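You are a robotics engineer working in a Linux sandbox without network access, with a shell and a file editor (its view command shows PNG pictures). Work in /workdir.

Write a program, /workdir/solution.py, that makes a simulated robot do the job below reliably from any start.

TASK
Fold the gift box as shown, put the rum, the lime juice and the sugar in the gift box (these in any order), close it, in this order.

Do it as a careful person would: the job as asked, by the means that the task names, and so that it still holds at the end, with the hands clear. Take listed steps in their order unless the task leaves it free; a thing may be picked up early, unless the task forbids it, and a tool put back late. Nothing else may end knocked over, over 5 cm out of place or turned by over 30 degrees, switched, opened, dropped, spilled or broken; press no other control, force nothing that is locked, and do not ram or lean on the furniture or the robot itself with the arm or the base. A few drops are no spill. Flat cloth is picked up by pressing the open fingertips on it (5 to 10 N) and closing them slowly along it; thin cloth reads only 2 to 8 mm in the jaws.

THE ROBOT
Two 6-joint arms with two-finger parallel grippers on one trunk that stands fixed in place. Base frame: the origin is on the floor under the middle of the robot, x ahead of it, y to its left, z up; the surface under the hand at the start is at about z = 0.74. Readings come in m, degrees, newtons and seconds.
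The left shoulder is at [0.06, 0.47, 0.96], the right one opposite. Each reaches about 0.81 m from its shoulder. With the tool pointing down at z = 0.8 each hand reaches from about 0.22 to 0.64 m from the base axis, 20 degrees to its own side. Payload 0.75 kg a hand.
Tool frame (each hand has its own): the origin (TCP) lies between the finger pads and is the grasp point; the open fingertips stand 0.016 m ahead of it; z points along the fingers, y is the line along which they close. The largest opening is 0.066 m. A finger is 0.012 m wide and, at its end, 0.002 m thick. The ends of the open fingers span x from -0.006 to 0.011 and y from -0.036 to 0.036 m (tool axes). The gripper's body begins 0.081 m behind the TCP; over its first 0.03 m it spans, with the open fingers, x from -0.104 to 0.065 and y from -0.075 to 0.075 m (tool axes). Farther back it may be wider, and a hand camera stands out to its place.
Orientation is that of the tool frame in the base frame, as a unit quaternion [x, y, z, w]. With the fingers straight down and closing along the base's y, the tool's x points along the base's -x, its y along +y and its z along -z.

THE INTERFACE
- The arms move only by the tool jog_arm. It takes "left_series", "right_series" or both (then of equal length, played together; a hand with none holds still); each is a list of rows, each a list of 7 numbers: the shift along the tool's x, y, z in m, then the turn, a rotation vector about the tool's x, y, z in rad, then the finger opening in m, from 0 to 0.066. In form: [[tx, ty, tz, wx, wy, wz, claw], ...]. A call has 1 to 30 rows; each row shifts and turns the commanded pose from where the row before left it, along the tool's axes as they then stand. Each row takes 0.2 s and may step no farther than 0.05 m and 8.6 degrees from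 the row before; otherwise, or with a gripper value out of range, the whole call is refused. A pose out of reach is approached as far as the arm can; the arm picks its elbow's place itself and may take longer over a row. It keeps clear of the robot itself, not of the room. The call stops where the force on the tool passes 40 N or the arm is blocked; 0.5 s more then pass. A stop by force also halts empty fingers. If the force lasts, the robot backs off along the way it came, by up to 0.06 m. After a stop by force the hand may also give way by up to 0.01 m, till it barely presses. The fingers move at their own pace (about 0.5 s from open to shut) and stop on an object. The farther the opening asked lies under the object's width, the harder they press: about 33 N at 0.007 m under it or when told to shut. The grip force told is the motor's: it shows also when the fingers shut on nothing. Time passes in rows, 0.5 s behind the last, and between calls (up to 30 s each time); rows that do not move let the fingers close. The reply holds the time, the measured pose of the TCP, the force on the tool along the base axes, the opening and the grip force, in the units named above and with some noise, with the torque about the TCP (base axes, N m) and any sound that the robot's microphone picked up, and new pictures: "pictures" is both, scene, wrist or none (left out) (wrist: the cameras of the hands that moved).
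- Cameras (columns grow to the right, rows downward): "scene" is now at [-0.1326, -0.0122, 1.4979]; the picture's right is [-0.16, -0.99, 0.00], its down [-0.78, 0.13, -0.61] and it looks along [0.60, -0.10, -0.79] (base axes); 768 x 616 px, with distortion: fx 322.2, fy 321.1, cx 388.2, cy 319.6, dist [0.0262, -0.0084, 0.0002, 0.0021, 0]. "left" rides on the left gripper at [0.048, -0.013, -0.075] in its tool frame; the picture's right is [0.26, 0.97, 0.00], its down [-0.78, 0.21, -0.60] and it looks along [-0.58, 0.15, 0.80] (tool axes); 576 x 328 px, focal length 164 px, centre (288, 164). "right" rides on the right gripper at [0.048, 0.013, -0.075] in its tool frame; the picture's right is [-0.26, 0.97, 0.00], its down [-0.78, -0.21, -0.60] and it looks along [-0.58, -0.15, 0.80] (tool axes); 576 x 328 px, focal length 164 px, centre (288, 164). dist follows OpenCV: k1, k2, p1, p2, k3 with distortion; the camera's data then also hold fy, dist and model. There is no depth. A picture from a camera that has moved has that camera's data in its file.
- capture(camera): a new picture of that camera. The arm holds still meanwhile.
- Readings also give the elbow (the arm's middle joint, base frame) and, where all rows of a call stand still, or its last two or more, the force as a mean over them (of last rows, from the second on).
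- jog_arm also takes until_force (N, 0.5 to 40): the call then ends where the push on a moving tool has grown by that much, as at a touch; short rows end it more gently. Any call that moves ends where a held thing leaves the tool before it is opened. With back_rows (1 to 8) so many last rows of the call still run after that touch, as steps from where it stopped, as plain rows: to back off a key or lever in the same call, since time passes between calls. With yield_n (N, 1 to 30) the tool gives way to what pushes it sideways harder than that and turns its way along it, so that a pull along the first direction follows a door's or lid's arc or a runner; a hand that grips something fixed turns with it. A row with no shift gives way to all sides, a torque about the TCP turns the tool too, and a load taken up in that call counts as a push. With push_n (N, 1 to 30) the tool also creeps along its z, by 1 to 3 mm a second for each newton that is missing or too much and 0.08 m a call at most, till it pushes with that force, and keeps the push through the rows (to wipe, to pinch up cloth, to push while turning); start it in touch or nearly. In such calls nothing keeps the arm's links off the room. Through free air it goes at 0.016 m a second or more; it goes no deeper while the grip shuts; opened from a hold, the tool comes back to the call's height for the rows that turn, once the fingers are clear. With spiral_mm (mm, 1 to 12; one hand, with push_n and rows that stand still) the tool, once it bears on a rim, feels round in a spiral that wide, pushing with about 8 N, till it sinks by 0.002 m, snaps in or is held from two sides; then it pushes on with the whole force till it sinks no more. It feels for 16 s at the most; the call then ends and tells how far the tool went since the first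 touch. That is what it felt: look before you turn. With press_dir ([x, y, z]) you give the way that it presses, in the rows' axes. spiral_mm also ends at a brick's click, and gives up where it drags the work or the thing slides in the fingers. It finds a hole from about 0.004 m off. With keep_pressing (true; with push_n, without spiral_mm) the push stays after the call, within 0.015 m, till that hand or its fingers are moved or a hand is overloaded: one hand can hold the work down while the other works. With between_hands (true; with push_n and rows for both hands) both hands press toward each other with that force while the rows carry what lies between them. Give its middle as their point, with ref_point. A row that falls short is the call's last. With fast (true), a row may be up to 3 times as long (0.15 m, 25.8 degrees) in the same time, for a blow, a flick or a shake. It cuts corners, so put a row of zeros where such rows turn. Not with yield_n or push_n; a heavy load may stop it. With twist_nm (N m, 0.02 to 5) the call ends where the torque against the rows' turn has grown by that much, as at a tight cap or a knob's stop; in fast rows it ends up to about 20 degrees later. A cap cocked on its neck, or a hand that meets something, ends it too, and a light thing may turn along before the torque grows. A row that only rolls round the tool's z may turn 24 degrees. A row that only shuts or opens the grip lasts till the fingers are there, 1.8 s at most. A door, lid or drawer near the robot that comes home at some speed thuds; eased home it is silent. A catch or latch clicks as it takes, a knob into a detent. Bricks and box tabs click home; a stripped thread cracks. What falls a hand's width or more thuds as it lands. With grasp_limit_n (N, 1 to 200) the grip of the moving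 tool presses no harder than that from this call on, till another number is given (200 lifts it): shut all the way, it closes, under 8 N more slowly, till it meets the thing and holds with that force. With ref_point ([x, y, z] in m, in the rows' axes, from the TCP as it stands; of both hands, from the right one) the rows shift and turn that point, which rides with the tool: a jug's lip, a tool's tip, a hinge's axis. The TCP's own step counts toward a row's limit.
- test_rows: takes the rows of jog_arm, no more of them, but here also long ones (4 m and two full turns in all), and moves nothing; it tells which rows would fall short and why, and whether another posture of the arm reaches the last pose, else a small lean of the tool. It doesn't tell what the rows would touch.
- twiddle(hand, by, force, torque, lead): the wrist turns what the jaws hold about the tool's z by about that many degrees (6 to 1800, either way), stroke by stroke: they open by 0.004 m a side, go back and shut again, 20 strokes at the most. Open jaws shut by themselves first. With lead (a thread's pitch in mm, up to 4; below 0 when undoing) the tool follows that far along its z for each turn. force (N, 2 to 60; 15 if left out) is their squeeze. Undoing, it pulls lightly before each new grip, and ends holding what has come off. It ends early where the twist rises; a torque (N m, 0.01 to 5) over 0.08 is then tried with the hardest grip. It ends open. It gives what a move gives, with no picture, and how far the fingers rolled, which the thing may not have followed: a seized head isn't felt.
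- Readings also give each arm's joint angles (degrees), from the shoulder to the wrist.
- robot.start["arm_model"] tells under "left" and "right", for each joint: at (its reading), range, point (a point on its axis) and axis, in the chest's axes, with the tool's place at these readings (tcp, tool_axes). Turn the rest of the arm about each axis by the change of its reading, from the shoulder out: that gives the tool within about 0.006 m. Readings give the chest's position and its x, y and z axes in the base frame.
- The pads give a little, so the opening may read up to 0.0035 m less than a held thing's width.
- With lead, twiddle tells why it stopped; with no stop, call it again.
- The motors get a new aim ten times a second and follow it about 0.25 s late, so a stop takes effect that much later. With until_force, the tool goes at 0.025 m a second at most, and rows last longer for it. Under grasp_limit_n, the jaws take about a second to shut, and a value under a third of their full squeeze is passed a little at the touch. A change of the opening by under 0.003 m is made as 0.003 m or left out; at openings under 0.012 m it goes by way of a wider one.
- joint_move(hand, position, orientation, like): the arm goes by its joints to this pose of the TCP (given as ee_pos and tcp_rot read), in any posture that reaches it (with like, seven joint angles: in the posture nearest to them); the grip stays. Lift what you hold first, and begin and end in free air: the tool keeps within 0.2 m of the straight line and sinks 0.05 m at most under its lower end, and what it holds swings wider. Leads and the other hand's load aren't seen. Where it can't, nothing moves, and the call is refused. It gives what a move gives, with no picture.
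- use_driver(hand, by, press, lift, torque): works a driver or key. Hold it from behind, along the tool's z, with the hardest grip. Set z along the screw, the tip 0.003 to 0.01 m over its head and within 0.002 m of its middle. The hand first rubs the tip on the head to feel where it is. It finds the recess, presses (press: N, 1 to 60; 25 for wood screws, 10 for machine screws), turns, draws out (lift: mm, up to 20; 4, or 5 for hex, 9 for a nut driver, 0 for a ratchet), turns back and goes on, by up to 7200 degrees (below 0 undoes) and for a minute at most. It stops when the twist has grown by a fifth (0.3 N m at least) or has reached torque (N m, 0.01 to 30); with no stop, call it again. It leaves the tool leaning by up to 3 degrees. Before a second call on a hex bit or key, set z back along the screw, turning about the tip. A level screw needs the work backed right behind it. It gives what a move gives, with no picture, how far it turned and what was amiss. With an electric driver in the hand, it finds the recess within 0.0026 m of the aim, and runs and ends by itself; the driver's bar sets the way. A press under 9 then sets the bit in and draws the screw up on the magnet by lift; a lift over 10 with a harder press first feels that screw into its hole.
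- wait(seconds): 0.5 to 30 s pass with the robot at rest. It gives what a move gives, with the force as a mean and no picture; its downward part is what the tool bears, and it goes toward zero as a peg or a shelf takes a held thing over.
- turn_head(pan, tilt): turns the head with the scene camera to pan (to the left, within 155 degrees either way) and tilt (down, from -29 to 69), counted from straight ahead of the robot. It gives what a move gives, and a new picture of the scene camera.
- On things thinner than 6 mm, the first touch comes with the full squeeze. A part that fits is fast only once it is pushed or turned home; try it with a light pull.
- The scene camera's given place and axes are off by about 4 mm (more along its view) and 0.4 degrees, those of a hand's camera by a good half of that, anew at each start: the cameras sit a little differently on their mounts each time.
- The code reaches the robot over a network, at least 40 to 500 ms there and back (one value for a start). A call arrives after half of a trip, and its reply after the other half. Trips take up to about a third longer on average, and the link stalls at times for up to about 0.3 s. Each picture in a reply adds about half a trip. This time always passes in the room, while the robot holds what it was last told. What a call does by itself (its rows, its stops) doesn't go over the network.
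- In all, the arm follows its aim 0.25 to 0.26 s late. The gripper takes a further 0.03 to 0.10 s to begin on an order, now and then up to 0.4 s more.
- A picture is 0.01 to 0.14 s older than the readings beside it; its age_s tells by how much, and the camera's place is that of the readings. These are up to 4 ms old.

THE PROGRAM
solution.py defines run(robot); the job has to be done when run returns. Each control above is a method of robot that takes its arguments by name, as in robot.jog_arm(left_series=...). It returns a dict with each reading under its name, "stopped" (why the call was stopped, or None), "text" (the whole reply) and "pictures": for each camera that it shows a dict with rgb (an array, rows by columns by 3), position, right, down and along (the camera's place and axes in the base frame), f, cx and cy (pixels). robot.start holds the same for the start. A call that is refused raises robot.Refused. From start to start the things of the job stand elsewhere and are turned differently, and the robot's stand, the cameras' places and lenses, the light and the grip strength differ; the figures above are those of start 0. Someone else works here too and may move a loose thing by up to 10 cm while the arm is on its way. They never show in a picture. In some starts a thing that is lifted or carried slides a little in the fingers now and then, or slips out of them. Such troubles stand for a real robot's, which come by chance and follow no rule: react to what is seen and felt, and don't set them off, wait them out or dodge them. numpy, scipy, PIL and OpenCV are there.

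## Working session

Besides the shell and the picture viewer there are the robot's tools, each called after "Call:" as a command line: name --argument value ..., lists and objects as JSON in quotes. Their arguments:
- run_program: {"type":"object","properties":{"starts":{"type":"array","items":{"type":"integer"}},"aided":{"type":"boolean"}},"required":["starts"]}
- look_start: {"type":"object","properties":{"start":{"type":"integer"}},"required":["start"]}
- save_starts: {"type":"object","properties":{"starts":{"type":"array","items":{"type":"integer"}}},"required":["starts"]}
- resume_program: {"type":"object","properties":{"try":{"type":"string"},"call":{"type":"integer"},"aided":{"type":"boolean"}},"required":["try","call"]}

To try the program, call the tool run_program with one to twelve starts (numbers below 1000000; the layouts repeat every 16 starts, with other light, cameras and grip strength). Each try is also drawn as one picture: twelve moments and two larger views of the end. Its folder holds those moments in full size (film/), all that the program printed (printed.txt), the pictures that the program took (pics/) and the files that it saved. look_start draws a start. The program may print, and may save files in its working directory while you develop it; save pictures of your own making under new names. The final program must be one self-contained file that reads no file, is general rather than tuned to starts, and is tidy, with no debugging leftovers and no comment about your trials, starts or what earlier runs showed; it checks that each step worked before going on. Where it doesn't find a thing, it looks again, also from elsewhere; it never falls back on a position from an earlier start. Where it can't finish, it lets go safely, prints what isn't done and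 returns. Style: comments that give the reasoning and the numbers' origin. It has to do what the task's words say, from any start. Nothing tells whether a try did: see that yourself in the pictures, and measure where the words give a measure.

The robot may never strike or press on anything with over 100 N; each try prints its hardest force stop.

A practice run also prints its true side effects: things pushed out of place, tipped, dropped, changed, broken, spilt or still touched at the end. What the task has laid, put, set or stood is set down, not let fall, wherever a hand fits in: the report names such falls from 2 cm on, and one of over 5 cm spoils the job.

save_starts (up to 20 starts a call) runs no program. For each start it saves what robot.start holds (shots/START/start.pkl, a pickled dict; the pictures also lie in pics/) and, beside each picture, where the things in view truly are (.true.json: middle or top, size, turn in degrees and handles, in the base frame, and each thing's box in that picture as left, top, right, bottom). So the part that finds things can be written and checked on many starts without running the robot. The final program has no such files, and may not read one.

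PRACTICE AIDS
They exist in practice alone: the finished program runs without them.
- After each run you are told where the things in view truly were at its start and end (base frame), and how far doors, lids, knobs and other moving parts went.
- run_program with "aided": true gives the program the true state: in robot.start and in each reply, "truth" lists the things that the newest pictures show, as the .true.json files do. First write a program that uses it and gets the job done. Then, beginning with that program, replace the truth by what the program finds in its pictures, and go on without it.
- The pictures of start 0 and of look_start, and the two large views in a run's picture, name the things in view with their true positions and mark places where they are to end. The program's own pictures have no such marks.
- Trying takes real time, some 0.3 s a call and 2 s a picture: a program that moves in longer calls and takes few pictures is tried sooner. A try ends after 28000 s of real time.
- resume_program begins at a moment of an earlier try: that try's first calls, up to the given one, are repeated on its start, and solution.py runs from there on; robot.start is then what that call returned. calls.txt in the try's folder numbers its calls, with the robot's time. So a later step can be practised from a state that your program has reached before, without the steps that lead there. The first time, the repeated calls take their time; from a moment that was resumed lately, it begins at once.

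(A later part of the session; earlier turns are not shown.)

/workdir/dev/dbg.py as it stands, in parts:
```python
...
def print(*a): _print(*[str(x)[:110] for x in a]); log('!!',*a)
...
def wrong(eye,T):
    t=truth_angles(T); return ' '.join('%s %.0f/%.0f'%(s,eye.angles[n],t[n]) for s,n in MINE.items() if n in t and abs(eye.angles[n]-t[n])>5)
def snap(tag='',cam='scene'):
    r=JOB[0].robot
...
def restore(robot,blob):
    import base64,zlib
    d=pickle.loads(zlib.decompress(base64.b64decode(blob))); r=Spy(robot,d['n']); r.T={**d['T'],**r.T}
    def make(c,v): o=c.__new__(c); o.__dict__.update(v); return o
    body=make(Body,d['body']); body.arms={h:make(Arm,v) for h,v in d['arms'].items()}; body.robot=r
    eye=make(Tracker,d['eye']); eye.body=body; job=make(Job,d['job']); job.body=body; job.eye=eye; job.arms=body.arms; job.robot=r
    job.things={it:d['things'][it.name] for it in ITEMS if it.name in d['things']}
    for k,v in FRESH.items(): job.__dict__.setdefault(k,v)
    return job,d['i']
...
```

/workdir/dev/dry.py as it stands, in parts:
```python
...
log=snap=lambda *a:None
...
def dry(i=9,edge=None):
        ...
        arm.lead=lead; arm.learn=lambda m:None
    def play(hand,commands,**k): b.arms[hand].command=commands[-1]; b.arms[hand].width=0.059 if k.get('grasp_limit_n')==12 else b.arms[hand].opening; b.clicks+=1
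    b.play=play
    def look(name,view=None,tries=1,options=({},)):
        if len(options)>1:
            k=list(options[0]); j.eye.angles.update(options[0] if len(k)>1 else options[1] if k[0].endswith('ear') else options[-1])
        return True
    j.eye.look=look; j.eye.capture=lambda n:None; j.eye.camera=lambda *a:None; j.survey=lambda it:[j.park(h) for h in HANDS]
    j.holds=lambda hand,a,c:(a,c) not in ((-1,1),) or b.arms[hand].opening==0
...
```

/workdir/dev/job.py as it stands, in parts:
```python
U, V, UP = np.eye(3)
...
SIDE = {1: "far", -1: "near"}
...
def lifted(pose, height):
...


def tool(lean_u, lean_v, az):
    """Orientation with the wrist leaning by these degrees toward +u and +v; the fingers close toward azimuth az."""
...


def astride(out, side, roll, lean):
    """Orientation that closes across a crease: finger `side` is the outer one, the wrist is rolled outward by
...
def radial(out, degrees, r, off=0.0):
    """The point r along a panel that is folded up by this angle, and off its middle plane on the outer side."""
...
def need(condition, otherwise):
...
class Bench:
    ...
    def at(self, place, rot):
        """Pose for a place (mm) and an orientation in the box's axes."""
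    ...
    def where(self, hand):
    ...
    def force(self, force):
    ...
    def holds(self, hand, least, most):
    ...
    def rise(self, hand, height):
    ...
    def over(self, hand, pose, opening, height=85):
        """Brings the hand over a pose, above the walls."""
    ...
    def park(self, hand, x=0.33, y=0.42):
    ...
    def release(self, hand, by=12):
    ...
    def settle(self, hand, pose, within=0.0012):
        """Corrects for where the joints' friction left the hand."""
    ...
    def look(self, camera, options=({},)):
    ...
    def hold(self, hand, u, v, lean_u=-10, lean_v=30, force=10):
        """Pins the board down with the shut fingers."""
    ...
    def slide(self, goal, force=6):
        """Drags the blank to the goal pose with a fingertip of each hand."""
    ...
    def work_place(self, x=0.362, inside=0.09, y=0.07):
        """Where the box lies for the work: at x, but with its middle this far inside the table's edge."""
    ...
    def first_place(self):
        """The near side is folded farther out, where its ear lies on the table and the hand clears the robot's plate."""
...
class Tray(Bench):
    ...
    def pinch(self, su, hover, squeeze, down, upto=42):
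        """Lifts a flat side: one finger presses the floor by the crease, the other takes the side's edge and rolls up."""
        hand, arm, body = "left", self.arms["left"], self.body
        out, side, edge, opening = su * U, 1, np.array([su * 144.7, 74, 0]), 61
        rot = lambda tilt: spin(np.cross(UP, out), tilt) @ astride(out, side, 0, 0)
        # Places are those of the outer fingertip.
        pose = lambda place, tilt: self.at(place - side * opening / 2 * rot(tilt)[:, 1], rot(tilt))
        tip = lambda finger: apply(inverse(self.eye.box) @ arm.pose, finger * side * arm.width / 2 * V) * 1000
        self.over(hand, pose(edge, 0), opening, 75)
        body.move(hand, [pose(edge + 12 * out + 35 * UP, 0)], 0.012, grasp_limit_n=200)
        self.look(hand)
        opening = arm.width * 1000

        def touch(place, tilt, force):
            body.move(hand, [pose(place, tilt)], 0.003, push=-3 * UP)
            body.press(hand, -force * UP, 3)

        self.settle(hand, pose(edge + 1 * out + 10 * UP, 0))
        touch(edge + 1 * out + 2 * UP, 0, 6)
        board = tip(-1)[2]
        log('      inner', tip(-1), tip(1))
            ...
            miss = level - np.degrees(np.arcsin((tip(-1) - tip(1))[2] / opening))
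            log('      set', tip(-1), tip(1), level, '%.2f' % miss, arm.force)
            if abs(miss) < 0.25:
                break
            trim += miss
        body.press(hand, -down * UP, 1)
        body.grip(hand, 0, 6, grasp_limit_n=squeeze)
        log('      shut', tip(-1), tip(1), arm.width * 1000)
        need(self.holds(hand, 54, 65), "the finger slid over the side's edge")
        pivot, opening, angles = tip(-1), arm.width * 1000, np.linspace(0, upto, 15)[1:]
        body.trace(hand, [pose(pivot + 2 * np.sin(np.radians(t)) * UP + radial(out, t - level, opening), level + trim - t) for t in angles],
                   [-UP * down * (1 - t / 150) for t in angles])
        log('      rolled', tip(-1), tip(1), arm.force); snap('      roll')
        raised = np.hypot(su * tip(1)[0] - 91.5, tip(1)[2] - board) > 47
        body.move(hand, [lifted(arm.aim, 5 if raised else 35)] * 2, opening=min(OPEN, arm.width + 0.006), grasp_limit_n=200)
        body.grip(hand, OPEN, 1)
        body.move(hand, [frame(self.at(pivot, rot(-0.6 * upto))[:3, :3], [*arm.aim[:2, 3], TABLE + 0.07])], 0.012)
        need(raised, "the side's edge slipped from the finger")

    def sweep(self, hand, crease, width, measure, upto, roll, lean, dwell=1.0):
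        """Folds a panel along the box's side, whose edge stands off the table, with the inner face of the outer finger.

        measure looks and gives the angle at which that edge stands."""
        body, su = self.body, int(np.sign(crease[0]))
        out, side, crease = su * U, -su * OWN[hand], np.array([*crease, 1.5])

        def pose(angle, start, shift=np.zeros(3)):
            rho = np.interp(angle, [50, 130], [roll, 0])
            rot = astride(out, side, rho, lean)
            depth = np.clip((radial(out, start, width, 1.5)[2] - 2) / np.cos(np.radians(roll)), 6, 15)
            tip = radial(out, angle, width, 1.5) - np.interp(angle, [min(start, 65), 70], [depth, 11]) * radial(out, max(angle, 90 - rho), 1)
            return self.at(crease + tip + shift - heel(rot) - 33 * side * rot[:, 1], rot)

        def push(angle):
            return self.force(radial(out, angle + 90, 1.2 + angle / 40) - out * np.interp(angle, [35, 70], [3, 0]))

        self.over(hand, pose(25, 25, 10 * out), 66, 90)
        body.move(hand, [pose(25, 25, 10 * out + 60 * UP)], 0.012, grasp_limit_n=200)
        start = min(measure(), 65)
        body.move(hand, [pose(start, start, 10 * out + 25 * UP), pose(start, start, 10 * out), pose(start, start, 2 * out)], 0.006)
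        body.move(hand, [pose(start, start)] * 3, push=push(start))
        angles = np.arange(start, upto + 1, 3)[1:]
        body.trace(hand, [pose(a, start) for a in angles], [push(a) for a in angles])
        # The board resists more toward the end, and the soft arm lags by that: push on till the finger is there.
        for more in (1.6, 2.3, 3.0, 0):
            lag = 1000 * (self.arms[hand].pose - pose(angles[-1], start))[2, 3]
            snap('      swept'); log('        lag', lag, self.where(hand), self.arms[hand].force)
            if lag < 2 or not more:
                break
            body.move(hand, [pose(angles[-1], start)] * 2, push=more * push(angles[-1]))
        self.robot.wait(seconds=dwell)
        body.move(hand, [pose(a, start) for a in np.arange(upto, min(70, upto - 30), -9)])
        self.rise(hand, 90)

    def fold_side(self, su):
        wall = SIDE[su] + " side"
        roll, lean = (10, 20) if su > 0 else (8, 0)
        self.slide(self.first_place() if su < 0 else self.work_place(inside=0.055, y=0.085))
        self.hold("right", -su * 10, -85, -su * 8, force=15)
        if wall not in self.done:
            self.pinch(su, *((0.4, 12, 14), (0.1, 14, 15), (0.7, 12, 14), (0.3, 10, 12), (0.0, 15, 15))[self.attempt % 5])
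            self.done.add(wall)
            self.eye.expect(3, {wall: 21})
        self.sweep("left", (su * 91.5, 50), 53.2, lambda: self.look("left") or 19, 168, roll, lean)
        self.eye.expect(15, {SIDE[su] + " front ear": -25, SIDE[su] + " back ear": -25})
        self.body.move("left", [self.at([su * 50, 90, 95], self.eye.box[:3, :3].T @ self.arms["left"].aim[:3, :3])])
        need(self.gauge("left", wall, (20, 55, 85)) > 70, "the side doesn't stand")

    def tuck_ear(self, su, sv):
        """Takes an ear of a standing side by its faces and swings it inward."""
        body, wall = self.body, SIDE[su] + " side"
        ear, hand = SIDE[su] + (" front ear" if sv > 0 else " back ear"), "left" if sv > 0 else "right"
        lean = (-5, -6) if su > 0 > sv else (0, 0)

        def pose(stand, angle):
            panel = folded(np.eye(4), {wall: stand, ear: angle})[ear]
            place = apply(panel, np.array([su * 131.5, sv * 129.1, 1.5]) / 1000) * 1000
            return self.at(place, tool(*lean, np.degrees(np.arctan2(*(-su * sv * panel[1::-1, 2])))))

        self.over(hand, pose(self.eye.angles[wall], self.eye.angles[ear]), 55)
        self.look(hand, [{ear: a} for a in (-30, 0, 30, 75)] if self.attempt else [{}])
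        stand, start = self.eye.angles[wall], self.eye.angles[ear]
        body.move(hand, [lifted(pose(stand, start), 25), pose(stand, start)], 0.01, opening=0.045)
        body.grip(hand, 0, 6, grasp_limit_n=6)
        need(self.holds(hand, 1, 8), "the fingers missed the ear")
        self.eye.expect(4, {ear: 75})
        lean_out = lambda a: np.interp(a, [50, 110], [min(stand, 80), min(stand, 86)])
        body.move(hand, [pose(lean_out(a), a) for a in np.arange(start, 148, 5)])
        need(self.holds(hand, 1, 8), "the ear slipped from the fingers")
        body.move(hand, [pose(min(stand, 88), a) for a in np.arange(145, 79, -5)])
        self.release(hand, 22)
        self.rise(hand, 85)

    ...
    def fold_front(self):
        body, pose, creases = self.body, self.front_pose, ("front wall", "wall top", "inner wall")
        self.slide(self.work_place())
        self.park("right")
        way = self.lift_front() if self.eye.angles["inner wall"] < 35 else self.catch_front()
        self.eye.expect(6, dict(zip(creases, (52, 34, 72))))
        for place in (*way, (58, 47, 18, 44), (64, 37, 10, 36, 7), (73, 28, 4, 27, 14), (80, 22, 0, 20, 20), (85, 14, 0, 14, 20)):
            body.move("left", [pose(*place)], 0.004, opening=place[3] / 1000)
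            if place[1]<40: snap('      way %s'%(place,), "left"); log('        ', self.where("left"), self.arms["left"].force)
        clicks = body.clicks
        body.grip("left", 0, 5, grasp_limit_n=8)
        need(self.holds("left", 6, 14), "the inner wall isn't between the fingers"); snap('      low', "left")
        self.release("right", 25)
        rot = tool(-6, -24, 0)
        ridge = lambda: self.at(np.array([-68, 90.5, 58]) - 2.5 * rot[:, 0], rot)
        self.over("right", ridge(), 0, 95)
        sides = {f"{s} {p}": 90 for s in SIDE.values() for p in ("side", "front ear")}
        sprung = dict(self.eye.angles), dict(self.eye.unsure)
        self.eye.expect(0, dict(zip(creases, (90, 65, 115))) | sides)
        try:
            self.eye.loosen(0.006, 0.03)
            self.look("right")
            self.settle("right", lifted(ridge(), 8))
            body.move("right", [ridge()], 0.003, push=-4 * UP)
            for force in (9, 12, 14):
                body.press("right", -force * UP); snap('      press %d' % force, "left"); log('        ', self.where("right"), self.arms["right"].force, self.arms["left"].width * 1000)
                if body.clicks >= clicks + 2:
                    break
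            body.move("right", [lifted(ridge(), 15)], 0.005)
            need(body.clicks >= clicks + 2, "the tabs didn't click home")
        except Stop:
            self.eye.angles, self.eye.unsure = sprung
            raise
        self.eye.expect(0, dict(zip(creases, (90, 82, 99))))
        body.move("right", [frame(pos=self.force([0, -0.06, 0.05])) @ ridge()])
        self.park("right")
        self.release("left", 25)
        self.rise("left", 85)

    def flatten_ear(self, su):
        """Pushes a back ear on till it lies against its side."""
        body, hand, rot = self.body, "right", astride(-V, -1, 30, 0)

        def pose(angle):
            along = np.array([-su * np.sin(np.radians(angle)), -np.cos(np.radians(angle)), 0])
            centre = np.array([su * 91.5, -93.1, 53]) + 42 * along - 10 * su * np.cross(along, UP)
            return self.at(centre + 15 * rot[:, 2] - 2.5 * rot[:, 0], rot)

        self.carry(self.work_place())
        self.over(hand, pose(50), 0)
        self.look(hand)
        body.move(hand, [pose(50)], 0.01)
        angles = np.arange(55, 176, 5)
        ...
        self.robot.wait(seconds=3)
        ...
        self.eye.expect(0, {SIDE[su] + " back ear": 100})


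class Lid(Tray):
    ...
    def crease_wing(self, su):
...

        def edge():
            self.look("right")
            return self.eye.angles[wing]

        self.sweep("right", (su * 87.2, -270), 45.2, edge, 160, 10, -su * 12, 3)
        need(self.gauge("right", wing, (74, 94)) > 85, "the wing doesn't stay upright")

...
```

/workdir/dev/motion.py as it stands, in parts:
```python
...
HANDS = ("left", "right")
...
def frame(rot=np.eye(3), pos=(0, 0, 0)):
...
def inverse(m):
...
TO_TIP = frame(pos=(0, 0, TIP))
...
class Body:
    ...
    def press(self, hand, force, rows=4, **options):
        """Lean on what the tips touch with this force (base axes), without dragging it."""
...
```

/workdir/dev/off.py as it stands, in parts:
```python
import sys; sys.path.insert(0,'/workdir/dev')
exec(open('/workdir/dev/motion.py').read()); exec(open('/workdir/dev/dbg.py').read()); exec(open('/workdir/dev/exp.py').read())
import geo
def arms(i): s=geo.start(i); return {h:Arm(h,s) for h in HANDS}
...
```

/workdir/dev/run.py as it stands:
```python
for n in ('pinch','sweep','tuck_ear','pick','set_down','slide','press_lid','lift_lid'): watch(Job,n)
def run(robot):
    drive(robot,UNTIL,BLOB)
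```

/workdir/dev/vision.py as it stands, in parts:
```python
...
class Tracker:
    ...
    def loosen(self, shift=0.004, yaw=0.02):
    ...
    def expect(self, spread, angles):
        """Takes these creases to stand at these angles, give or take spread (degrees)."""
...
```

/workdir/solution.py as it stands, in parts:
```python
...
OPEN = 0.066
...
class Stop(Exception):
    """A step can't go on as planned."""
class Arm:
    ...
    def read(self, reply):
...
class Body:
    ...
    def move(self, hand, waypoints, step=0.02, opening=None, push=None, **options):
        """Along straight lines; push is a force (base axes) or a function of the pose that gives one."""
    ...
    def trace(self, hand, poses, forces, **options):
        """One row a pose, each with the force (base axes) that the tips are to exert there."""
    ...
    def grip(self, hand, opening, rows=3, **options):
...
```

```bash
cd /workdir; python3 - <<'E'
s=open('/workdir/dev/job.py').read()
a=s.index('        need(self.holds(hand, 54, 65), "the finger slid'); b=s.index('    def sweep(')
s=s[:a]+'''        if self.holds(hand, 48, 65):
            pivot, opening, angles = tip(-1), arm.width * 1000, np.linspace(0, upto, 15)[1:]
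            body.trace(hand, [pose(pivot + 2 * np.sin(np.radians(t)) * UP + radial(out, t - level, opening), level + trim - t) for t in angles],
                       [self.force(-UP * down * (1 - t / 150) - 4 * out) for t in angles])
        log('      rolled', tip(-1), tip(1), arm.force, arm.width * 1000); snap('      roll')
        body.move(hand, [lifted(arm.aim, 6)] * 2, opening=min(OPEN, arm.width + 0.006), grasp_limit_n=200)
        body.grip(hand, OPEN, 1)
        body.move(hand, [self.at([*self.where(hand)[:2], 70], rot(-0.6 * upto))], 0.012)

'''+s[b:]
s=s.replace('''    def sweep(self, hand, crease, width, measure, upto, roll, lean, dwell=1.0):
        """Folds a panel along the box's side, whose edge stands off the table, with the inner face of the outer finger.

        measure looks and gives the angle at which that edge stands."""''','''    def sweep(self, hand, panel, crease, width, upto, roll, lean, dwell=1.0):
        """Folds a panel along the box's side, whose edge stands off the table, with the inner face of the outer finger."""''')
s=s.replace('''        start = min(measure(), 65)
''','''        self.look(hand)
        start = min(self.eye.angles[panel], 65)
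''')
s=s.replace("for more in (1.6, 2.3, 3.0, 0):","for more in (1.6, 2.2, 0):").replace("if lag < 2 or not more:","if lag < 3.5 or not more:")
a=s.index('    def fold_side('); b=s.index('    def tuck_ear(')
s=s[:a]+'''    def gauge_side(self, su):
        """Measures a side's angle from over the floor, where its edge shifts most against the table as it rises."""
        names = [SIDE[su] + part for part in (" side", " front ear", " back ear")]
        self.over("left", self.at([su * 35, 85, 0], astride(su * U, -su, 0, 0)), 66, 80)
        self.look("left", [dict(zip(names, (wall, ear, ear))) for wall, ear in ((0, 0), (12, 0), (24, 0), (55, 0), (84, -10), (92, -40))])
        return self.eye.angles[names[0]]

    def fold_side(self, su):
        wall = SIDE[su] + " side"
        roll, lean = (10, 20) if su > 0 else (8, 0)
        self.slide(self.first_place() if su < 0 else self.work_place(inside=0.055, y=0.085))
        self.hold("right", -su * 10, -85, -su * 8, force=15)
        stand = self.gauge_side(su) if self.attempt else 0
        for hover in (0.2, 0.0, 0.5, 0.2, 0.0):
            if stand < 14:
                self.pinch(su, hover, 15, 14)
            else:
                self.sweep("left", wall, (su * 91.5, 50), 53.2, 168, roll, lean)
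            stand = self.gauge_side(su)
            if stand > 84:
                return
        raise Stop("the side doesn't stand")

'''+s[b:]
s=s.replace('''
        def edge():
            self.look("right")
            return self.eye.angles[wing]

        self.sweep("right", (su * 87.2, -270), 45.2, edge, 160, 10, -su * 12, 3)''','''        self.sweep("right", wing, (su * 87.2, -270), 45.2, 160, 10, -su * 12, 3)''')
open('/workdir/dev/job.py','w').write(s)
s=open('/workdir/dev/dry.py').read()
s=s.replace("k=list(options[0]); j.eye.angles.update(","k=list(options[0])\n            if len(options)==6: j.eye.angles.update(options[2] if j.eye.angles[k[0]]<14 else options[5]); return True\n            j.eye.angles.update(")
s=s.replace("k.get('grasp_limit_n')==12","k.get('grasp_limit_n')==15")
open('/workdir/dev/dry.py','w').write(s)
s=open('/workdir/dev/dbg.py').read()
s=s.replace("if n in t and abs(eye.angles[n]-t[n])>5)","if n in t and abs(eye.angles[n]-t[n])>(2.5 if s[1]=='S' else 5))")
open('/workdir/dev/dbg.py','w').write(s)
E
python3 dev/dry.py 9 | grep -E "side|wing"; sh dev/mk.sh 7;  echo "TRIES=2" >> solution.py
```

```text
fold the near side         hands 61 table 47 plate 15 -card -485 straight 76 J5 31 limit 20[hold:157/fold_side:302] 
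fold the far side          hands 34 table 48 plate 111 -card -518 straight 64 J5 20 limit 17[touch:224/pinch:232] 
fold the far wing          hands 197 table 150 plate 126 -card -529 straight 64 J5 32 limit 27 
fold the near wing         hands 242 table 157 plate 59 -card -346 straight 82 J5 15 limit 33 
crease the far wing        hands 242 table 88 plate 135 -card -470 straight 78 J5 36 limit 32 
crease the near wing       hands 229 table 88 plate 17 -card -374 straight 100 J5 18 limit 44 
```

Call:
run_program --starts '[9,0,5]' --aided true

```text
start 9: the program ran to its end; ended at 706 s after 373 calls; force stops 1, the hardest at 40 N; side effects: none; picture: runs/086_start9/film.png
truly, at the start (base frame, m): gift box middle [0.406, 0.096, 0.741], turned 180.0 degrees; rum middle [0.667, 0.404, 0.751], turned 123.0 degrees; gift box inside top [0.405, 0.094, 0.743], turned 180.0 degrees; lime juice middle [0.609, -0.444, 0.75], turned 69.0 degrees; sugar middle [0.325, -0.393, 0.751], turned -136.0 degrees; gift box front wall middle [0.406, 0.219, 0.741], turned to -0.0 degrees (shut 90.0, open 0.0); gift box wall top middle [0.407, 0.249, 0.741], turned to -0.0 degrees (shut 90.0, open 0.0); gift box right front ear middle [0.288, 0.219, 0.741], turned to -0.0 degrees (shut 90.0, open 0.0); gift box inner wall middle [0.407, 0.278, 0.741], turned to -0.0 degrees (shut 90.0, open 0.0); gift box right side middle [0.287, 0.097, 0.741], turned to 0.0 degrees (shut 90.0, open 0.0); gift box left front ear middle [0.524, 0.217, 0.741], turned to -0.0 degrees (shut 90.0, open 0.0); gift box right lid wing middle [0.296, -0.148, 0.741], turned to 0.0 degrees (shut 90.0, open 0.0); gift box left side middle [0.524, 0.095, 0.741], turned to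 0.0 degrees (shut 90.0, open 0.0); gift box lid middle [0.404, -0.145, 0.741], turned to 0.0 degrees (shut 90.0, open 0.0); gift box right back ear middle [0.287, -0.026, 0.741], turned to 0.0 degrees (shut 90.0, open 0.0); gift box back wall middle [0.405, -0.027, 0.741], turned to -0.0 degrees (shut 90.0, open 0.0)
truly, at the end (base frame, m): gift box middle [0.361, 0.05, 0.741], turned 178.0 degrees; rum middle [0.667, 0.404, 0.751], turned 123.0 degrees; gift box inside top [0.361, 0.049, 0.743], turned 178.0 degrees; lime juice middle [0.609, -0.444, 0.75], turned 69.0 degrees; sugar middle [0.315, -0.456, 0.751], turned -137.0 degrees; gift box lid flap middle [0.349, -0.304, 0.742], turned to 0.2 degrees (shut 90.0, open 0.0); gift box wall top middle [0.366, 0.179, 0.786], turned to 53.4 degrees (shut 90.0, open 0.0); gift box inner wall middle [0.365, 0.157, 0.804], turned to 40.9 degrees (shut 90.0, open 0.0); gift box lid middle [0.353, -0.191, 0.742], turned to -0.0 degrees (shut 90.0, open 0.0); gift box right lid wing middle [0.245, -0.191, 0.742], turned to 0.1 degrees (shut 90.0, open 0.0); gift box front wall middle [0.365, 0.164, 0.762], turned to 50.8 degrees (shut 90.0, open 0.0); gift box right front ear middle [0.302, 0.147, 0.769], turned to 86.5 degrees (shut 90.0, open 0.0); gift box left lid wing middle [0.461, -0.198, 0.742], turned to 0.2 degrees (shut 90.0, open 0.0); gift box left front ear middle [0.427, 0.143, 0.769], turned to 86.1 degrees (shut 90.0, open 0.0); gift box back wall middle [0.357, -0.073, 0.742], turned to 0.0 degrees (shut 90.0, open 0.0); gift box right back ear middle [0.294, -0.049, 0.768], turned to 74.0 degrees (shut 90.0, open 0.0)
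truly, parts that move: gift box front wall turns from 90 (shut) to 0 (open) degrees: -0 at the start, -0.1 to 90.5 on the way, 50.8 at the end; gift box wall top turns from 90 (shut) to 0 (open) degrees: -0 at the start, -0 to 96.7 on the way, 53.4 at the end; gift box right front ear turns from 90 (shut) to 0 (open) degrees: -0 at the start, -78.2 to 138.3 on the way, 86.5 at the end; gift box inner wall turns from 90 (shut) to 0 (open) degrees: -0 at the start, -0 to 71.8 on the way, 40.9 at the end; gift box right side turns from 90 (shut) to 0 (open) degrees: 0 at the start, 0 to 161.1 on the way, 89 at the end; gift box left front ear turns from 90 (shut) to 0 (open) degrees: -0 at the start, -72.5 to 145.7 on the way, 86.1 at the end; gift box right lid wing turns from 90 (shut) to 0 (open) degrees: 0 at the start, 0 to 0.2 on the way, 0.1 at the end; gift box left side turns from 90 (shut) to 0 (open) degrees: 0 at the start, 0 to 159.4 on the way, 88.6 at the end
fold the front wall: the inner wall isn't between the fingers
fold the front wall: stopped in row 1 (left hand): the force on the tool passed its limit at 40 N (the reading
GAVE UP 7 fold the front wall

start 0: the program ran to its end; ended at 704 s after 365 calls; force stops 1, the hardest at 40 N; side effects: none; picture: runs/086_start0/film.png
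truly, at the start (base frame, m): gift box middle [0.375, -0.069, 0.741], turned -167.0 degrees; rum middle [0.313, 0.324, 0.751], turned 140.0 degrees; gift box inside top [0.375, -0.071, 0.743], turned -167.0 degrees; lime juice middle [0.274, -0.44, 0.75], turned -178.0 degrees; sugar middle [0.512, -0.509, 0.751], turned -35.0 degrees; gift box front wall middle [0.347, 0.051, 0.741], turned to -0.0 degrees (shut 90.0, open 0.0); gift box wall top middle [0.34, 0.08, 0.741], turned to -0.0 degrees (shut 90.0, open 0.0); gift box inner wall middle [0.334, 0.108, 0.741], turned to -0.0 degrees (shut 90.0, open 0.0); gift box left front ear middle [0.462, 0.076, 0.741], turned to -0.0 degrees (shut 90.0, open 0.0); gift box right front ear middle [0.232, 0.023, 0.741], turned to -0.0 degrees (shut 90.0, open 0.0); gift box lid flap middle [0.454, -0.415, 0.741], turned to 0.0 degrees (shut 90.0, open 0.0); gift box left side middle [0.49, -0.043, 0.741], turned to 0.0 degrees (shut 90.0, open 0.0); gift box right side middle [0.259, -0.096, 0.741], turned to 0.0 degrees (shut 90.0, open 0.0); gift box right lid wing middle [0.324, -0.332, 0.741], turned to 0.0 degrees (shut 90.0, open 0.0); gift box lid middle [0.429, -0.305, 0.741], turned to 0.0 degrees (shut 90.0, open 0.0); gift box back wall middle [0.402, -0.19, 0.741], turned to -0.0 degrees (shut 90.0, open 0.0)
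truly, at the end (base frame, m): gift box middle [0.355, 0.053, 0.741], turned -179.0 degrees; rum middle [0.322, 0.438, 0.751], turned 139.0 degrees; gift box inside top [0.355, 0.051, 0.743], turned -179.0 degrees; lime juice middle [0.321, -0.514, 0.75], turned -179.0 degrees; sugar middle [0.512, -0.509, 0.751], turned -35.0 degrees; gift box lid flap middle [0.363, -0.302, 0.742], turned to 0.2 degrees (shut 90.0, open 0.0); gift box inner wall middle [0.352, 0.168, 0.81], turned to 36.4 degrees (shut 90.0, open 0.0); gift box wall top middle [0.352, 0.184, 0.785], turned to 40.5 degrees (shut 90.0, open 0.0); gift box lid middle [0.36, -0.188, 0.742], turned to -0.1 degrees (shut 90.0, open 0.0); gift box front wall middle [0.352, 0.167, 0.762], turned to 49.7 degrees (shut 90.0, open 0.0); gift box right lid wing middle [0.253, -0.194, 0.742], turned to 0.2 degrees (shut 90.0, open 0.0); gift box right front ear middle [0.291, 0.146, 0.767], turned to 88.3 degrees (shut 90.0, open 0.0); gift box left front ear middle [0.415, 0.149, 0.768], turned to 86.6 degrees (shut 90.0, open 0.0); gift box left lid wing middle [0.468, -0.189, 0.742], turned to 0.3 degrees (shut 90.0, open 0.0); gift box back wall middle [0.358, -0.07, 0.742], turned to 0.1 degrees (shut 90.0, open 0.0); gift box right back ear middle [0.294, -0.049, 0.767], turned to 75.0 degrees (shut 90.0, open 0.0)
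truly, parts that move: gift box front wall turns from 90 (shut) to 0 (open) degrees: -0 at the start, -0.1 to 90.5 on the way, 49.7 at the end; gift box wall top turns from 90 (shut) to 0 (open) degrees: -0 at the start, -0 to 97.1 on the way, 40.5 at the end; gift box inner wall turns from 90 (shut) to 0 (open) degrees: -0 at the start, -0 to 64.5 on the way, 36.4 at the end; gift box left front ear turns from 90 (shut) to 0 (open) degrees: -0 at the start, -75.3 to 146.2 on the way, 86.6 at the end; gift box right front ear turns from 90 (shut) to 0 (open) degrees: -0 at the start, -78.8 to 141 on the way, 88.3 at the end; gift box lid flap turns from 90 (shut) to 0 (open) degrees: 0 at the start, 0 to 0.4 on the way, 0.2 at the end; gift box left side turns from 90 (shut) to 0 (open) degrees: 0 at the start, -0.1 to 160.2 on the way, 89.3 at the end; gift box right side turns from 90 (shut) to 0 (open) degrees: 0 at the start, -0.1 to 161.8 on the way, 91.3 at the end
fold the front wall: the inner wall isn't between the fingers
fold the front wall: stopped in row 3 (left hand): the force on the tool passed its limit at 40 N (the reading
GAVE UP 7 fold the front wall

start 5: the program ran to its end; ended at 772 s after 407 calls; force stops 0; side effects: none; picture: runs/086_start5/film.png
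truly, at the start (base frame, m): gift box middle [0.308, 0.027, 0.741], turned 162.0 degrees; rum middle [0.582, 0.317, 0.751], turned -109.0 degrees; gift box inside top [0.308, 0.026, 0.743], turned 162.0 degrees; lime juice middle [0.564, -0.332, 0.75], turned -9.0 degrees; sugar middle [0.34, -0.358, 0.751], turned -97.0 degrees; gift box front wall middle [0.347, 0.144, 0.741], turned to -0.0 degrees (shut 90.0, open 0.0); gift box left lid wing middle [0.333, -0.239, 0.741], turned to 0.0 degrees (shut 90.0, open 0.0); gift box wall top middle [0.357, 0.172, 0.741], turned to -0.0 degrees (shut 90.0, open 0.0); gift box inner wall middle [0.366, 0.2, 0.741], turned to -0.0 degrees (shut 90.0, open 0.0); gift box right front ear middle [0.235, 0.181, 0.741], turned to -0.0 degrees (shut 90.0, open 0.0); gift box left front ear middle [0.459, 0.106, 0.741], turned to -0.0 degrees (shut 90.0, open 0.0); gift box left back ear middle [0.382, -0.126, 0.741], turned to 0.0 degrees (shut 90.0, open 0.0); gift box lid middle [0.232, -0.202, 0.741], turned to 0.0 degrees (shut 90.0, open 0.0); gift box right side middle [0.196, 0.064, 0.741], turned to 0.0 degrees (shut 90.0, open 0.0); gift box left side middle [0.42, -0.01, 0.741], turned to 0.0 degrees (shut 90.0, open 0.0); gift box lid flap middle [0.196, -0.309, 0.741], turned to 0.0 degrees (shut 90.0, open 0.0)
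truly, at the end (base frame, m): gift box middle [0.37, 0.062, 0.741], turned 176.0 degrees; rum middle [0.533, 0.432, 0.751], turned -107.0 degrees; gift box inside top [0.37, 0.061, 0.743], turned 176.0 degrees; lime juice middle [0.524, -0.489, 0.75], turned -7.0 degrees; sugar middle [0.348, -0.465, 0.751], turned -128.0 degrees; gift box lid flap middle [0.344, -0.291, 0.742], turned to 0.3 degrees (shut 90.0, open 0.0); gift box wall top middle [0.379, 0.191, 0.786], turned to 56.5 degrees (shut 90.0, open 0.0); gift box inner wall middle [0.378, 0.168, 0.803], turned to 39.5 degrees (shut 90.0, open 0.0); gift box front wall middle [0.378, 0.175, 0.762], turned to 50.6 degrees (shut 90.0, open 0.0); gift box right front ear middle [0.314, 0.161, 0.768], turned to 86.8 degrees (shut 90.0, open 0.0); gift box lid middle [0.352, -0.178, 0.741], turned to -0.0 degrees (shut 90.0, open 0.0); gift box left front ear middle [0.439, 0.152, 0.768], turned to 86.7 degrees (shut 90.0, open 0.0); gift box right lid wing middle [0.244, -0.174, 0.742], turned to 0.4 degrees (shut 90.0, open 0.0); gift box left lid wing middle [0.459, -0.19, 0.742], turned to 0.2 degrees (shut 90.0, open 0.0); gift box right side middle [0.278, 0.069, 0.768], turned to 89.4 degrees (shut 90.0, open 0.0); gift box left side middle [0.461, 0.055, 0.768], turned to 89.3 degrees (shut 90.0, open 0.0)
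truly, parts that move: gift box front wall turns from 90 (shut) to 0 (open) degrees: -0 at the start, -0.1 to 90.5 on the way, 50.6 at the end; gift box left lid wing turns from 90 (shut) to 0 (open) degrees: 0 at the start, 0 to 0.3 on the way, 0.2 at the end; gift box wall top turns from 90 (shut) to 0 (open) degrees: -0 at the start, -0 to 97.2 on the way, 56.5 at the end; gift box inner wall turns from 90 (shut) to 0 (open) degrees: -0 at the start, -0 to 69 on the way, 39.5 at the end; gift box right front ear turns from 90 (shut) to 0 (open) degrees: -0 at the start, -78.9 to 140.6 on the way, 86.8 at the end; gift box left front ear turns from 90 (shut) to 0 (open) degrees: -0 at the start, -73.2 to 143.6 on the way, 86.7 at the end; gift box left back ear turns from 90 (shut) to 0 (open) degrees: 0 at the start, -73.1 to 143.7 on the way, 74.6 at the end; gift box lid turns from 90 (shut) to 0 (open) degrees: 0 at the start, -0.4 to 0.1 on the way, -0 at the end
fold the front wall: the inner wall isn't between the fingers
fold the front wall: the inner wall isn't between the fingers
GAVE UP 7 fold the front wall
```

```bash
cd /workdir; for s in 9 0 5; do echo START $s; sed -n '/== 3/,$p' runs/086_start$s/log.txt | cut -c1-150 | grep -vE "inner \[|outer \[|slid|set \[|width|^ +\[|after (slide|pinch)|   end|left the tool" | head -60; done
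```

```text
START 9
== 3 fold the near side
      look #74 scene 343 351 1.0 True err [5.6 1.7] 0.7 | box(398 79 742 y-1 t0) | est/true 
      look #82 left 57 65 0.6 True err [3.2 0.9] 0.4 | box(399 79 741 y-1 t0) | est/true 
      shut [-84.5  76.2   2.4] [-145.2   76.6   -0.3] 60.8
      rolled [-92.4  78.5   3.2] [-130.4   79.2   35.1] [-18.5  12.5  18.9] 49.6
      roll #94 t173 nS42 box(399 78 741 y-1 t0)
      look #101 left 92 99 1.9 True err [3.8 2.4] -0.1 |  | est/true 
      look #104 left 53 60 0.6 True err [3.3 0.3] -0.2 |  | est/true 
      shut [-81.   74.6   2.4] [-141.4   74.2   -0.2] 60.5
      rolled [-91.9  76.5   4. ] [-126.6   76.5   33.6] [-19.2  15.2  19. ] 45.6
      roll #116 t206 nS61 box(400 77 741 y-1 t0)
      look #123 left 93 102 1.4 True err [2.8 2.2] 0.4 |  | est/true nS 22/28
      look #127 left 88 96 0.7 True err [4.5 1.4] 0.8 |  | est/true nS 23/28
      swept #132 t233 nFE-76 nBE-76 nS161
        lag 2.3 [-22.   52.1  14.7] [-13.2  11.7  19.9]
   after sweep left near side 168 8 0 #136 t239 nFE-40 nBE-40 nS89
      look #138 left 95 108 1.0 True err [3.6 1.5] 0.6 |  | est/true nFE -33/-40
== 4 fold the far side
      look #155 scene 375 397 0.7 True err [4.7 2.1] 0.0 | box(364 81 742 y0 t0) | est/true nFE -33/-40
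      look #163 left 142 179 1.0 True err [3.6 2.9] 0.1 | box(364 81 741 y0 t0) | est/true 
      shut [81.4 75.4  1.8] [141.5  75.2  -0.9] 60.2
      rolled [89.9 81.9  7.2] [89.9 81.9  7.2] [ 1.5 -1.  -0.5] 0.0
      roll #176 t315 fS3 box(359 80 741 y2 t0)
      look #184 left 98 121 2.3 True err [3.9 2.6] 0.1 |  | est/true nFE -34/-40
      look #188 left 137 177 0.9 True err [3.3 2.1] -0.1 |  | est/true 
      shut [81.7 76.2  1.7] [142.7  75.7  -1. ] 61.0
      rolled [85.7 79.7  6.7] [121.5  79.7  35.6] [12.2 -8.3 11.2] 45.9
      roll #201 t365 fS45 box(353 80 741 y4 t0)
      look #209 left 94 119 2.5 True err [5.6 2.3] 0.4 |  | est/true nFE -34/-40 nS 91/88
      look #213 left 143 177 1.1 True err [4.2 2.9] 0.4 |  | est/true nS 92/88
      swept #218 t400 fFE-18 fBE-18 fS143 box(352 80 741 y5 t0)
        lag 10.1 [25.7 45.6 24.8] [ 5.   0.3 18.7]
      swept #220 t402 fFE-28 fBE-28 fS147
        lag 8.1 [24.2 46.  22.8] [ 7.2 -3.  18.7]
      swept #222 t403 fFE-40 fBE-40 fS150
        lag 6.4 [22.6 46.4 21.1] [12.3 -6.  17.9]
   after sweep left far side 168 10 20 #226 t409 fFE-35 fBE-35 fS90 box(351 80 741 y5 t0)
      look #228 left 101 129 1.4 True err [3.9 1.6] 0.4 |  | est/true fFE -45/-35 nS 92/88
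== 5 tuck the front ears
      look #245 scene 398 431 1.8 True err [4.  2.9] 0.8 | box(355 75 742 y1 t0) | est/true fFE -40/-35 nS 92/88
      look #252 left 264 344 1.7 True err [3.4 4.7] 1.0 | box(356 76 741 y1 t0) | est/true 
   after tuck_ear 1 1 #260 t483 fFE75
      look #262 left 209 290 1.9 True err [3.  1.5] 0.9 |  | est/true 
   after tuck_ear -1 1 #270 t508 nFE73 nS86 box(356 75 741 y1 t0)
== 6 tuck the back ears
      look #281 right 166 208 1.4 True err [2.2 1.8] 0.5 | box(356 73 742 y1 t0) | est/true nS 90/86
   after tuck_ear 1 -1 #289 t556 fBE75 box(356 73 741 y1 t0)
      look #291 right 176 224 1.5 True err [3.6 5.2] 0.6 | box(355 73 741 y1 t0) | est/true nS 89/86
   after tuck_ear -1 -1 #299 t580 nBE74 nS90 box(356 74 742 y2 t0)
== 7 fold the front wall
      look #308 left 106 120 1.1 True err [2.1 1.7] 0.0 | box(354 75 742 y2 t0) | est/true 
      look #310 right 66 113 0.9 True err [3.4 3.2] 0.1 |  | est/true 
      way (64, 37, 10, 36, 7) #327 t634 FW87 WT89 IW42 fFE89 nFE89 box(356 69 741 y1 t0)
      way (73, 28, 4, 27, 14) #329 t636 FW89 WT97 IW59 box(356 70 741 y2 t0)
      way (80, 22, 0, 20, 20) #331 t638 IW64 box(356 71 741 y2 t0)
      way (85, 14, 0, 14, 20) #333 t639 WT92 IW70
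!! fold the front wall: the inner wall isn't between the fingers
   FAILED #335 t641 
   FAILED left #336 t641 
   FAILED right #337 t641 
START 0
== 3 fold the near side
      look #94 scene 345 348 1.3 True err [2.9 1.5] 0.0 | box(393 64 742 y2 t0) | est/true 
      look #102 left 57 70 0.5 True err [3.  1.8] -0.3 | box(393 65 741 y2 t0) | est/true 
      shut [-84.6  74.8   3.2] [-145.    74.6    0.3] 60.5
      rolled [-92.9  74.5   5.3] [-130.2   75.    36.8] [-16.4  11.   14.8] 48.8
      roll #114 t219 nS42 box(394 65 741 y2 t0)
      look #121 left 88 90 0.8 True err [3.  1.7] -0.3 |  | est/true 
      look #125 left 90 99 0.9 True err [2.6 1.7] -0.5 |  | est/true 
      swept #130 t248 nFE-74 nBE-74 nS160 box(394 64 741 y2 t0)
        lag 5.8 [-19.9  51.2  17.1] [-9.8 10.3 19. ]
      swept #132 t249 nFE-79 nBE-78
        lag 5.0 [-19.3  51.1  16.3] [-2.2  0.5 25.7]
      swept #134 t251 nS162
        lag 4.7 [-19.2  51.2  16. ] [-1.9 -0.4 27.7]
   after sweep left near side 168 8 0 #138 t257 nFE-43 nBE-43 nS94
      look #140 left 78 100 0.7 True err [2.8 1.7] -0.5 |  | est/true 
== 4 fold the far side
      look #157 scene 395 397 0.7 True err [3.4 1. ] -0.6 | box(362 81 742 y1 t0) | est/true 
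      look #165 left 141 143 0.6 True err [ 2.6 -1.5] -0.5 | box(362 81 741 y1 t0) | est/true 
      shut [81.6 74.5  3.3] [142.2  74.4   1.2] 60.6
      rolled [94.6 80.  10.3] [94.6 80.  10.3] [ 1.6 -3.2  2.4] 0.0
      roll #177 t331 fS7 box(358 80 741 y2 t0)
      look #185 left 100 122 2.0 True err [3.  1.8] -0.2 | box(358 79 741 y2 t0) | est/true 
      look #189 left 135 139 0.8 True err [ 2.7 -1.1] -0.3 |  | est/true 
      shut [81.4 76.7  2.9] [142.4  76.3   0.6] 61.0
      rolled [87.9 79.2  6.4] [124.1  79.3  37.2] [ 8.2 -4.8 10.5] 47.5
      roll #203 t382 fS49 box(355 79 741 y3 t0)
      look #211 left 101 120 1.7 True err [3.3 0.9] 0.1 | box(354 79 741 y3 t0) | est/true fS 25/20
      look #215 left 115 147 1.7 True err [3.4 2. ] 0.5 |  | est/true nS 96/93
      swept #220 t418 fFE-22 fS145 box(352 79 741 y4 t0)
        lag 9.7 [26.8 44.5 23.2] [ 3.7  6.4 22. ]
      swept #222 t419 fFE-32 fBE-32 fS148
        lag 7.9 [25.5 44.6 21.5] [ 7.5  2.4 19.5]
      swept #224 t421 fFE-64 fBE-64 fS158
        lag 4.3 [23.3 45.1 17.8] [11.9 -3.  18.8]
   after sweep left far side 168 10 20 #228 t427 fFE-38 fBE-38 fS91
      look #230 left 107 136 1.0 True err [3.1 0.7] 0.3 |  | est/true 
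== 5 tuck the front ears
      look #241 left 282 331 1.2 True err [1.9 0.7] 0.3 | box(352 78 741 y4 t0) | est/true 
   after tuck_ear 1 1 #249 t474 fFE75 box(351 77 741 y4 t0)
      look #251 left 202 272 1.1 True err [ 3.6 -1. ] 0.2 |  | est/true 
   after tuck_ear -1 1 #259 t500 nFE74 nS89 box(351 76 742 y4 t0)
== 6 tuck the back ears
      look #270 right 166 210 0.7 True err [3.7 1. ] -0.3 | box(351 73 741 y4 t0) | est/true nS 93/89
   after tuck_ear 1 -1 #278 t548 fBE76 box(352 73 741 y4 t0)
      look #280 right 172 199 1.2 True err [ 3.9 -0.2] 0.1 |  | est/true nS 93/89
   after tuck_ear -1 -1 #288 t574 nBE75 nS92
== 7 fold the front wall
      look #297 left 113 119 1.0 True err [ 3.5 -2.6] 0.2 | box(350 74 742 y4 t0) | est/true 
      look #299 right 79 121 0.7 True err [ 3.5 -2. ] 0.2 |  | est/true 
      way (64, 37, 10, 36, 7) #316 t628 FW88 WT97 IW29 fFE90 nFE90 nS90 box(347 69 741 y4 t0)
      way (73, 28, 4, 27, 14) #320 t632 IW52 box(346 71 741 y5 t0)
      way (80, 22, 0, 20, 20) #324 t636 IW63 box(345 72 741 y6 t0)
      way (85, 14, 0, 14, 20) #326 t638 
!! fold the front wall: the inner wall isn't between the fingers
   FAILED #328 t639 
   FAILED left #329 t639 box(345 71 741 y6 t0)
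   FAILED right #330 t639 
      REACH 331 right hand out of reach, approached as far as the arm can row 1 (row 1: the arm can't take that pose from this posture; short by 0.0 m
      look #340 scene 369 382 1.0 True err [ 3.1 -1.9] -0.1 | FW50 WT57 IW37 fFE87 nFE87 box(357 76 741 y3 t0) | est/true WT 32/57 IW 69/37 fFE 78/87 
START 5
== 3 fold the near side
      look #114 scene 349 351 1.6 True err [3.  3.3] 0.6 | box(393 71 742 y-3 t0) | est/true 
      look #122 left 58 65 0.7 True err [1.4 2.8] 0.1 | box(393 73 741 y-3 t0) | est/true 
      shut [-86.5  73.6   2.9] [-145.6   73.5    0.1] 59.2
      rolled [-93.5  74.6   4.3] [-131.6   74.9   36.1] [-16.2  12.6  19. ] 49.6
      roll #134 t260 nS42 box(394 72 741 y-3 t0)
      look #141 left 91 92 0.6 True err [0.7 4.8] -0.1 |  | est/true 
      look #145 left 82 98 0.6 True err [0.9 3.8] -0.0 |  | est/true 
      swept #150 t288 nFE-77 nBE-77 nS161 box(394 71 741 y-4 t0)
        lag 4.4 [-20.4  52.   15.9] [-11.5  11.2  22.2]
      swept #152 t289 nFE-79 nBE-79
        lag 3.8 [-20.2  51.8  15.3] [-9.4  7.5 26.2]
      swept #154 t291 
        lag 3.5 [-20.1  51.8  15. ] [-9.   6.6 30.2]
   after sweep left near side 168 8 0 #158 t297 nFE-43 nBE-43 nS94
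      look #160 left 96 102 0.5 True err [0.7 4.4] 1.0 |  | est/true 
== 4 fold the far side
      look #177 scene 391 396 0.9 True err [2.6 3.2] 1.0 | box(365 80 742 y-2 t0) | est/true 
      look #185 left 140 145 0.7 True err [-0.1  2.5] 0.9 | box(366 82 741 y-2 t0) | est/true 
      shut [82.  75.   2.9] [142.8  74.5   0.5] 60.9
      rolled [94.1 79.3 10.7] [94.1 79.3 10.7] [ 0.8 -1.5  0.6] 0.0
      roll #197 t371 fS6 box(362 82 741 y0 t0)
      look #205 left 114 122 2.2 True err [-0.  4.] 0.5 |  | est/true 
      look #209 left 139 142 0.7 True err [0. 2.] 0.6 | box(361 82 741 y0 t0) | est/true 
      shut [81.8 75.2  2.7] [143.3  74.9   0.2] 61.5
      rolled [87.3 78.8  7. ] [123.8  78.9  37.1] [11.7 -6.6  7.9] 47.3
      roll #222 t421 fS48 box(357 83 741 y2 t0)
      look #230 left 114 120 2.4 True err [1.7 4.2] 0.6 | box(357 82 741 y2 t0) | est/true 
      look #234 left 140 154 0.7 True err [0.9 4.8] 0.5 |  | est/true fS 18/20
      swept #239 t456 fFE-19 fBE-19 fS144 box(355 83 741 y3 t0)
        lag 11.3 [25.4 44.1 25.4] [ 2.8  2.6 19.4]
      swept #241 t458 fFE-28 fBE-28 fS147
        lag 8.9 [23.7 44.4 23. ] [ 5.7 -0.2 16.5]
      swept #243 t459 fFE-41 fBE-41 fS151
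        lag 7.4 [22.6 44.7 21.5] [10.1 -2.5 18.2]
   after sweep left far side 168 10 20 #247 t465 fFE-36 fBE-36 fS90 box(354 83 741 y3 t0)
      look #249 left 109 134 1.1 True err [1.5 2.9] 0.5 |  | est/true 
== 5 tuck the front ears
      look #260 left 257 309 1.4 True err [0.5 4.1] 0.7 | box(354 84 741 y3 t0) | est/true 
   after tuck_ear 1 1 #268 t511 fFE74 box(355 83 741 y3 t0)
      look #270 left 207 264 1.1 True err [1.1 2.1] 0.7 |  | est/true 
   after tuck_ear -1 1 #278 t536 nFE74 nS89 box(354 82 742 y3 t0)
== 6 tuck the back ears
      look #289 right 175 211 0.8 True err [2.9 5.6] 0.4 | box(354 77 741 y3 t0) | est/true nS 93/89
   after tuck_ear 1 -1 #297 t584 fBE75 box(354 77 742 y3 t0)
      look #299 right 168 224 1.3 True err [3.4 4.4] 0.7 |  | est/true nS 93/89
   after tuck_ear -1 -1 #307 t609 nBE75 nS92 box(354 77 741 y3 t0)
== 7 fold the front wall
      look #324 scene 364 373 1.0 True err [2.5 3. ] 0.2 | box(355 69 742 y1 t0) | est/true 
      look #328 left 116 120 1.1 True err [1.3 1.4] 0.2 |  | est/true 
      look #330 right 76 107 0.2 True err [1.4 1.8] 0.1 |  | est/true 
      way (64, 37, 10, 36, 7) #347 t688 FW89 WT97 IW29 fFE90 nFE90 nS90 box(353 63 741 y-1 t0)
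      way (73, 28, 4, 27, 14) #351 t692 IW53 box(353 63 741 y0 t0)
      way (80, 22, 0, 20, 20) #355 t696 IW62
      way (85, 14, 0, 14, 20) #357 t697 IW65
!! fold the front wall: the inner wall isn't between the fingers
   FAILED #359 t699 WT95
   FAILED left #360 t699 
   FAILED right #361 t699 
      look #371 scene 353 380 0.7 True err [3.  3.5] 0.6 | FW50 WT56 IW37 fFE87 nFE87 box(362 65 741 y-2 t0) | est/true WT 33/56 IW 71/37 fFE 77/87 nF
```

```bash
cd /workdir; python3 - <<'E'
s=open('/workdir/dev/job.py').read()
s=s.replace("[self.force(-UP * down * (1 - t / 150) - 4 * out) for t in angles])","[-UP * down * (1 - t / 150) for t in angles])")
s=s.replace("self.pinch(su, hover, 15, 14)","self.pinch(su, hover, 11 if stand < 3 else 13, 14)")
s=s.replace("for more in (1.6, 2.2, 0):","for more in (1.6, 2.2, 2.8, 0):").replace("if lag < 3.5 or not more:","if lag < 3.5 or self.arms[hand].force[2] > 24 or not more:")
a=s.index('        for place in (*way, (58, 47'); b=s.index('    def flatten_ear')
s=s[:a]+'''        clicks = body.clicks
        for place in (*way, (58, 47, 18, 44), (62, 35, 10, 38, 7), (68, 24, 4, 32, 14), (74, 18, 0, 28, 20)):
            body.move("left", [pose(*place)], 0.004, opening=place[3] / 1000)
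            if place[1]<40: snap('      way %s'%(place,), "left"); log('        ', self.where("left"), self.arms["left"].force)
        body.grip("left", 0, 5, grasp_limit_n=200); snap('      shut', "left")
        body.move("left", [pose(88.5, 15, 0, 9, 20)] * 3)
        need(self.holds("left", 6, 14), "the inner wall isn't between the fingers"); snap('      low', "left")
        self.release("right", 25)
        sprung = dict(self.eye.angles), dict(self.eye.unsure)
        self.eye.expect(0, dict(zip(creases, (90, 82, 99))) | {f"{s} {p}": 90 for s in SIDE.values() for p in ("side", "front ear")})
        try:
            if body.clicks < clicks + 2:
                self.press_ridge(clicks + 2)
        except Stop:
            self.eye.angles, self.eye.unsure = sprung
            raise
        self.park("right")
        self.release("left", 25)
        self.rise("left", 85)

    def press_ridge(self, clicks):
        """While the left hand holds the tabs over their slots, a right fingertip presses them home."""
        body, rot = self.body, tool(-6, -24, 0)
        ridge = lambda: self.at(np.array([-68, 90.5, 57]) - 2.5 * rot[:, 0], rot)
        self.over("right", ridge(), 0, 95)
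        self.eye.loosen(0.006, 0.03)
        self.look("right")
        self.settle("right", lifted(ridge(), 8))
        body.grip("left", 0, 2, grasp_limit_n=8)
        body.move("right", [ridge()], 0.003, push=-4 * UP)
        for force in (9, 12, 14):
            body.press("right", -force * UP); snap('      press %d' % force, "left"); log('        ', self.where("right"), self.arms["right"].force, self.arms["left"].width * 1000)
            if body.clicks >= clicks:
                break
        body.move("right", [lifted(ridge(), 15), frame(pos=self.force([0, -0.06, 0.05])) @ ridge()], 0.008)
        need(body.clicks >= clicks, "the tabs didn't click home")

'''+s[b:]
open('/workdir/dev/job.py','w').write(s)
E
python3 dev/dry.py 9 | grep -E "front wall"; for s in 9 0 5; do sh dev/mk.sh 7 086_start$s 7; done;  grep -A3 "way (85" runs/086_start0/log.txt | head -5 | cut -c1-150
```

```text
fold the front wall        hands 57 table 39 plate 22 -card -469 straight 73 J5 22 limit 26 
/workdir/runs/086_start9/ck_7.pkl call 300
/workdir/runs/086_start0/ck_7.pkl call 289
/workdir/runs/086_start5/ck_7.pkl call 308
      way (85, 14, 0, 14, 20) #326 t638 
         [10.1 89.2 27.1] [ 3.7 -6.7 24.3]
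      width left 19.3
!! fold the front wall: the inner wall isn't between the fingers
```

```bash
cd /workdir; cat > dev/mk.sh <<'E'
# usage: mk.sh until [checkpoint rundir-prefix ...]
cd /workdir; cat dev/motion.py dev/vision.py dev/items.py dev/job.py dev/dbg.py dev/run.py > solution.py
python3 - "$@" <<'PY'
import sys,glob,base64,zlib,pickle,ast
blob=[]
for r in sys.argv[3:]:
  for f in sorted(glob.glob('/workdir/runs/%s/ck_%s.pkl'%(r,sys.argv[2]))):
    raw=open(f,'rb').read(); blob.append(base64.b64encode(zlib.compress(raw)).decode()); print(f.split('/')[3],'call',pickle.loads(raw)['n'])
open('/workdir/solution.py','a').write('\nUNTIL=%s\nBLOB=%r\n'%(sys.argv[1],blob)); ast.parse(open('/workdir/solution.py').read())
PY
python3 -c "import runpy; runpy.run_path(\"/workdir/solution.py\")" && python3 -m pyflakes solution.py 2>/dev/null | grep -i undefined
E
python3 - <<'E'
s=open('/workdir/dev/dbg.py').read()
s=s.replace("d=pickle.loads(zlib.decompress(base64.b64decode(blob))); r=Spy","""ds=[pickle.loads(zlib.decompress(base64.b64decode(b))) for b in blob]
    d=min(ds,key=lambda d:sum(np.linalg.norm((d['arms'][h]['reading']@inverse(TO_TIP))[:3,3]-robot.start[h+'_ee_pos']) for h in HANDS)); r=Spy""")
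open('/workdir/dev/dbg.py','w').write(s)
E
sh dev/mk.sh 7 7 '086_*'; echo "TRIES=2" >> solution.py
```

```text
086_start0 call 289
086_start5 call 308
086_start9 call 300
```

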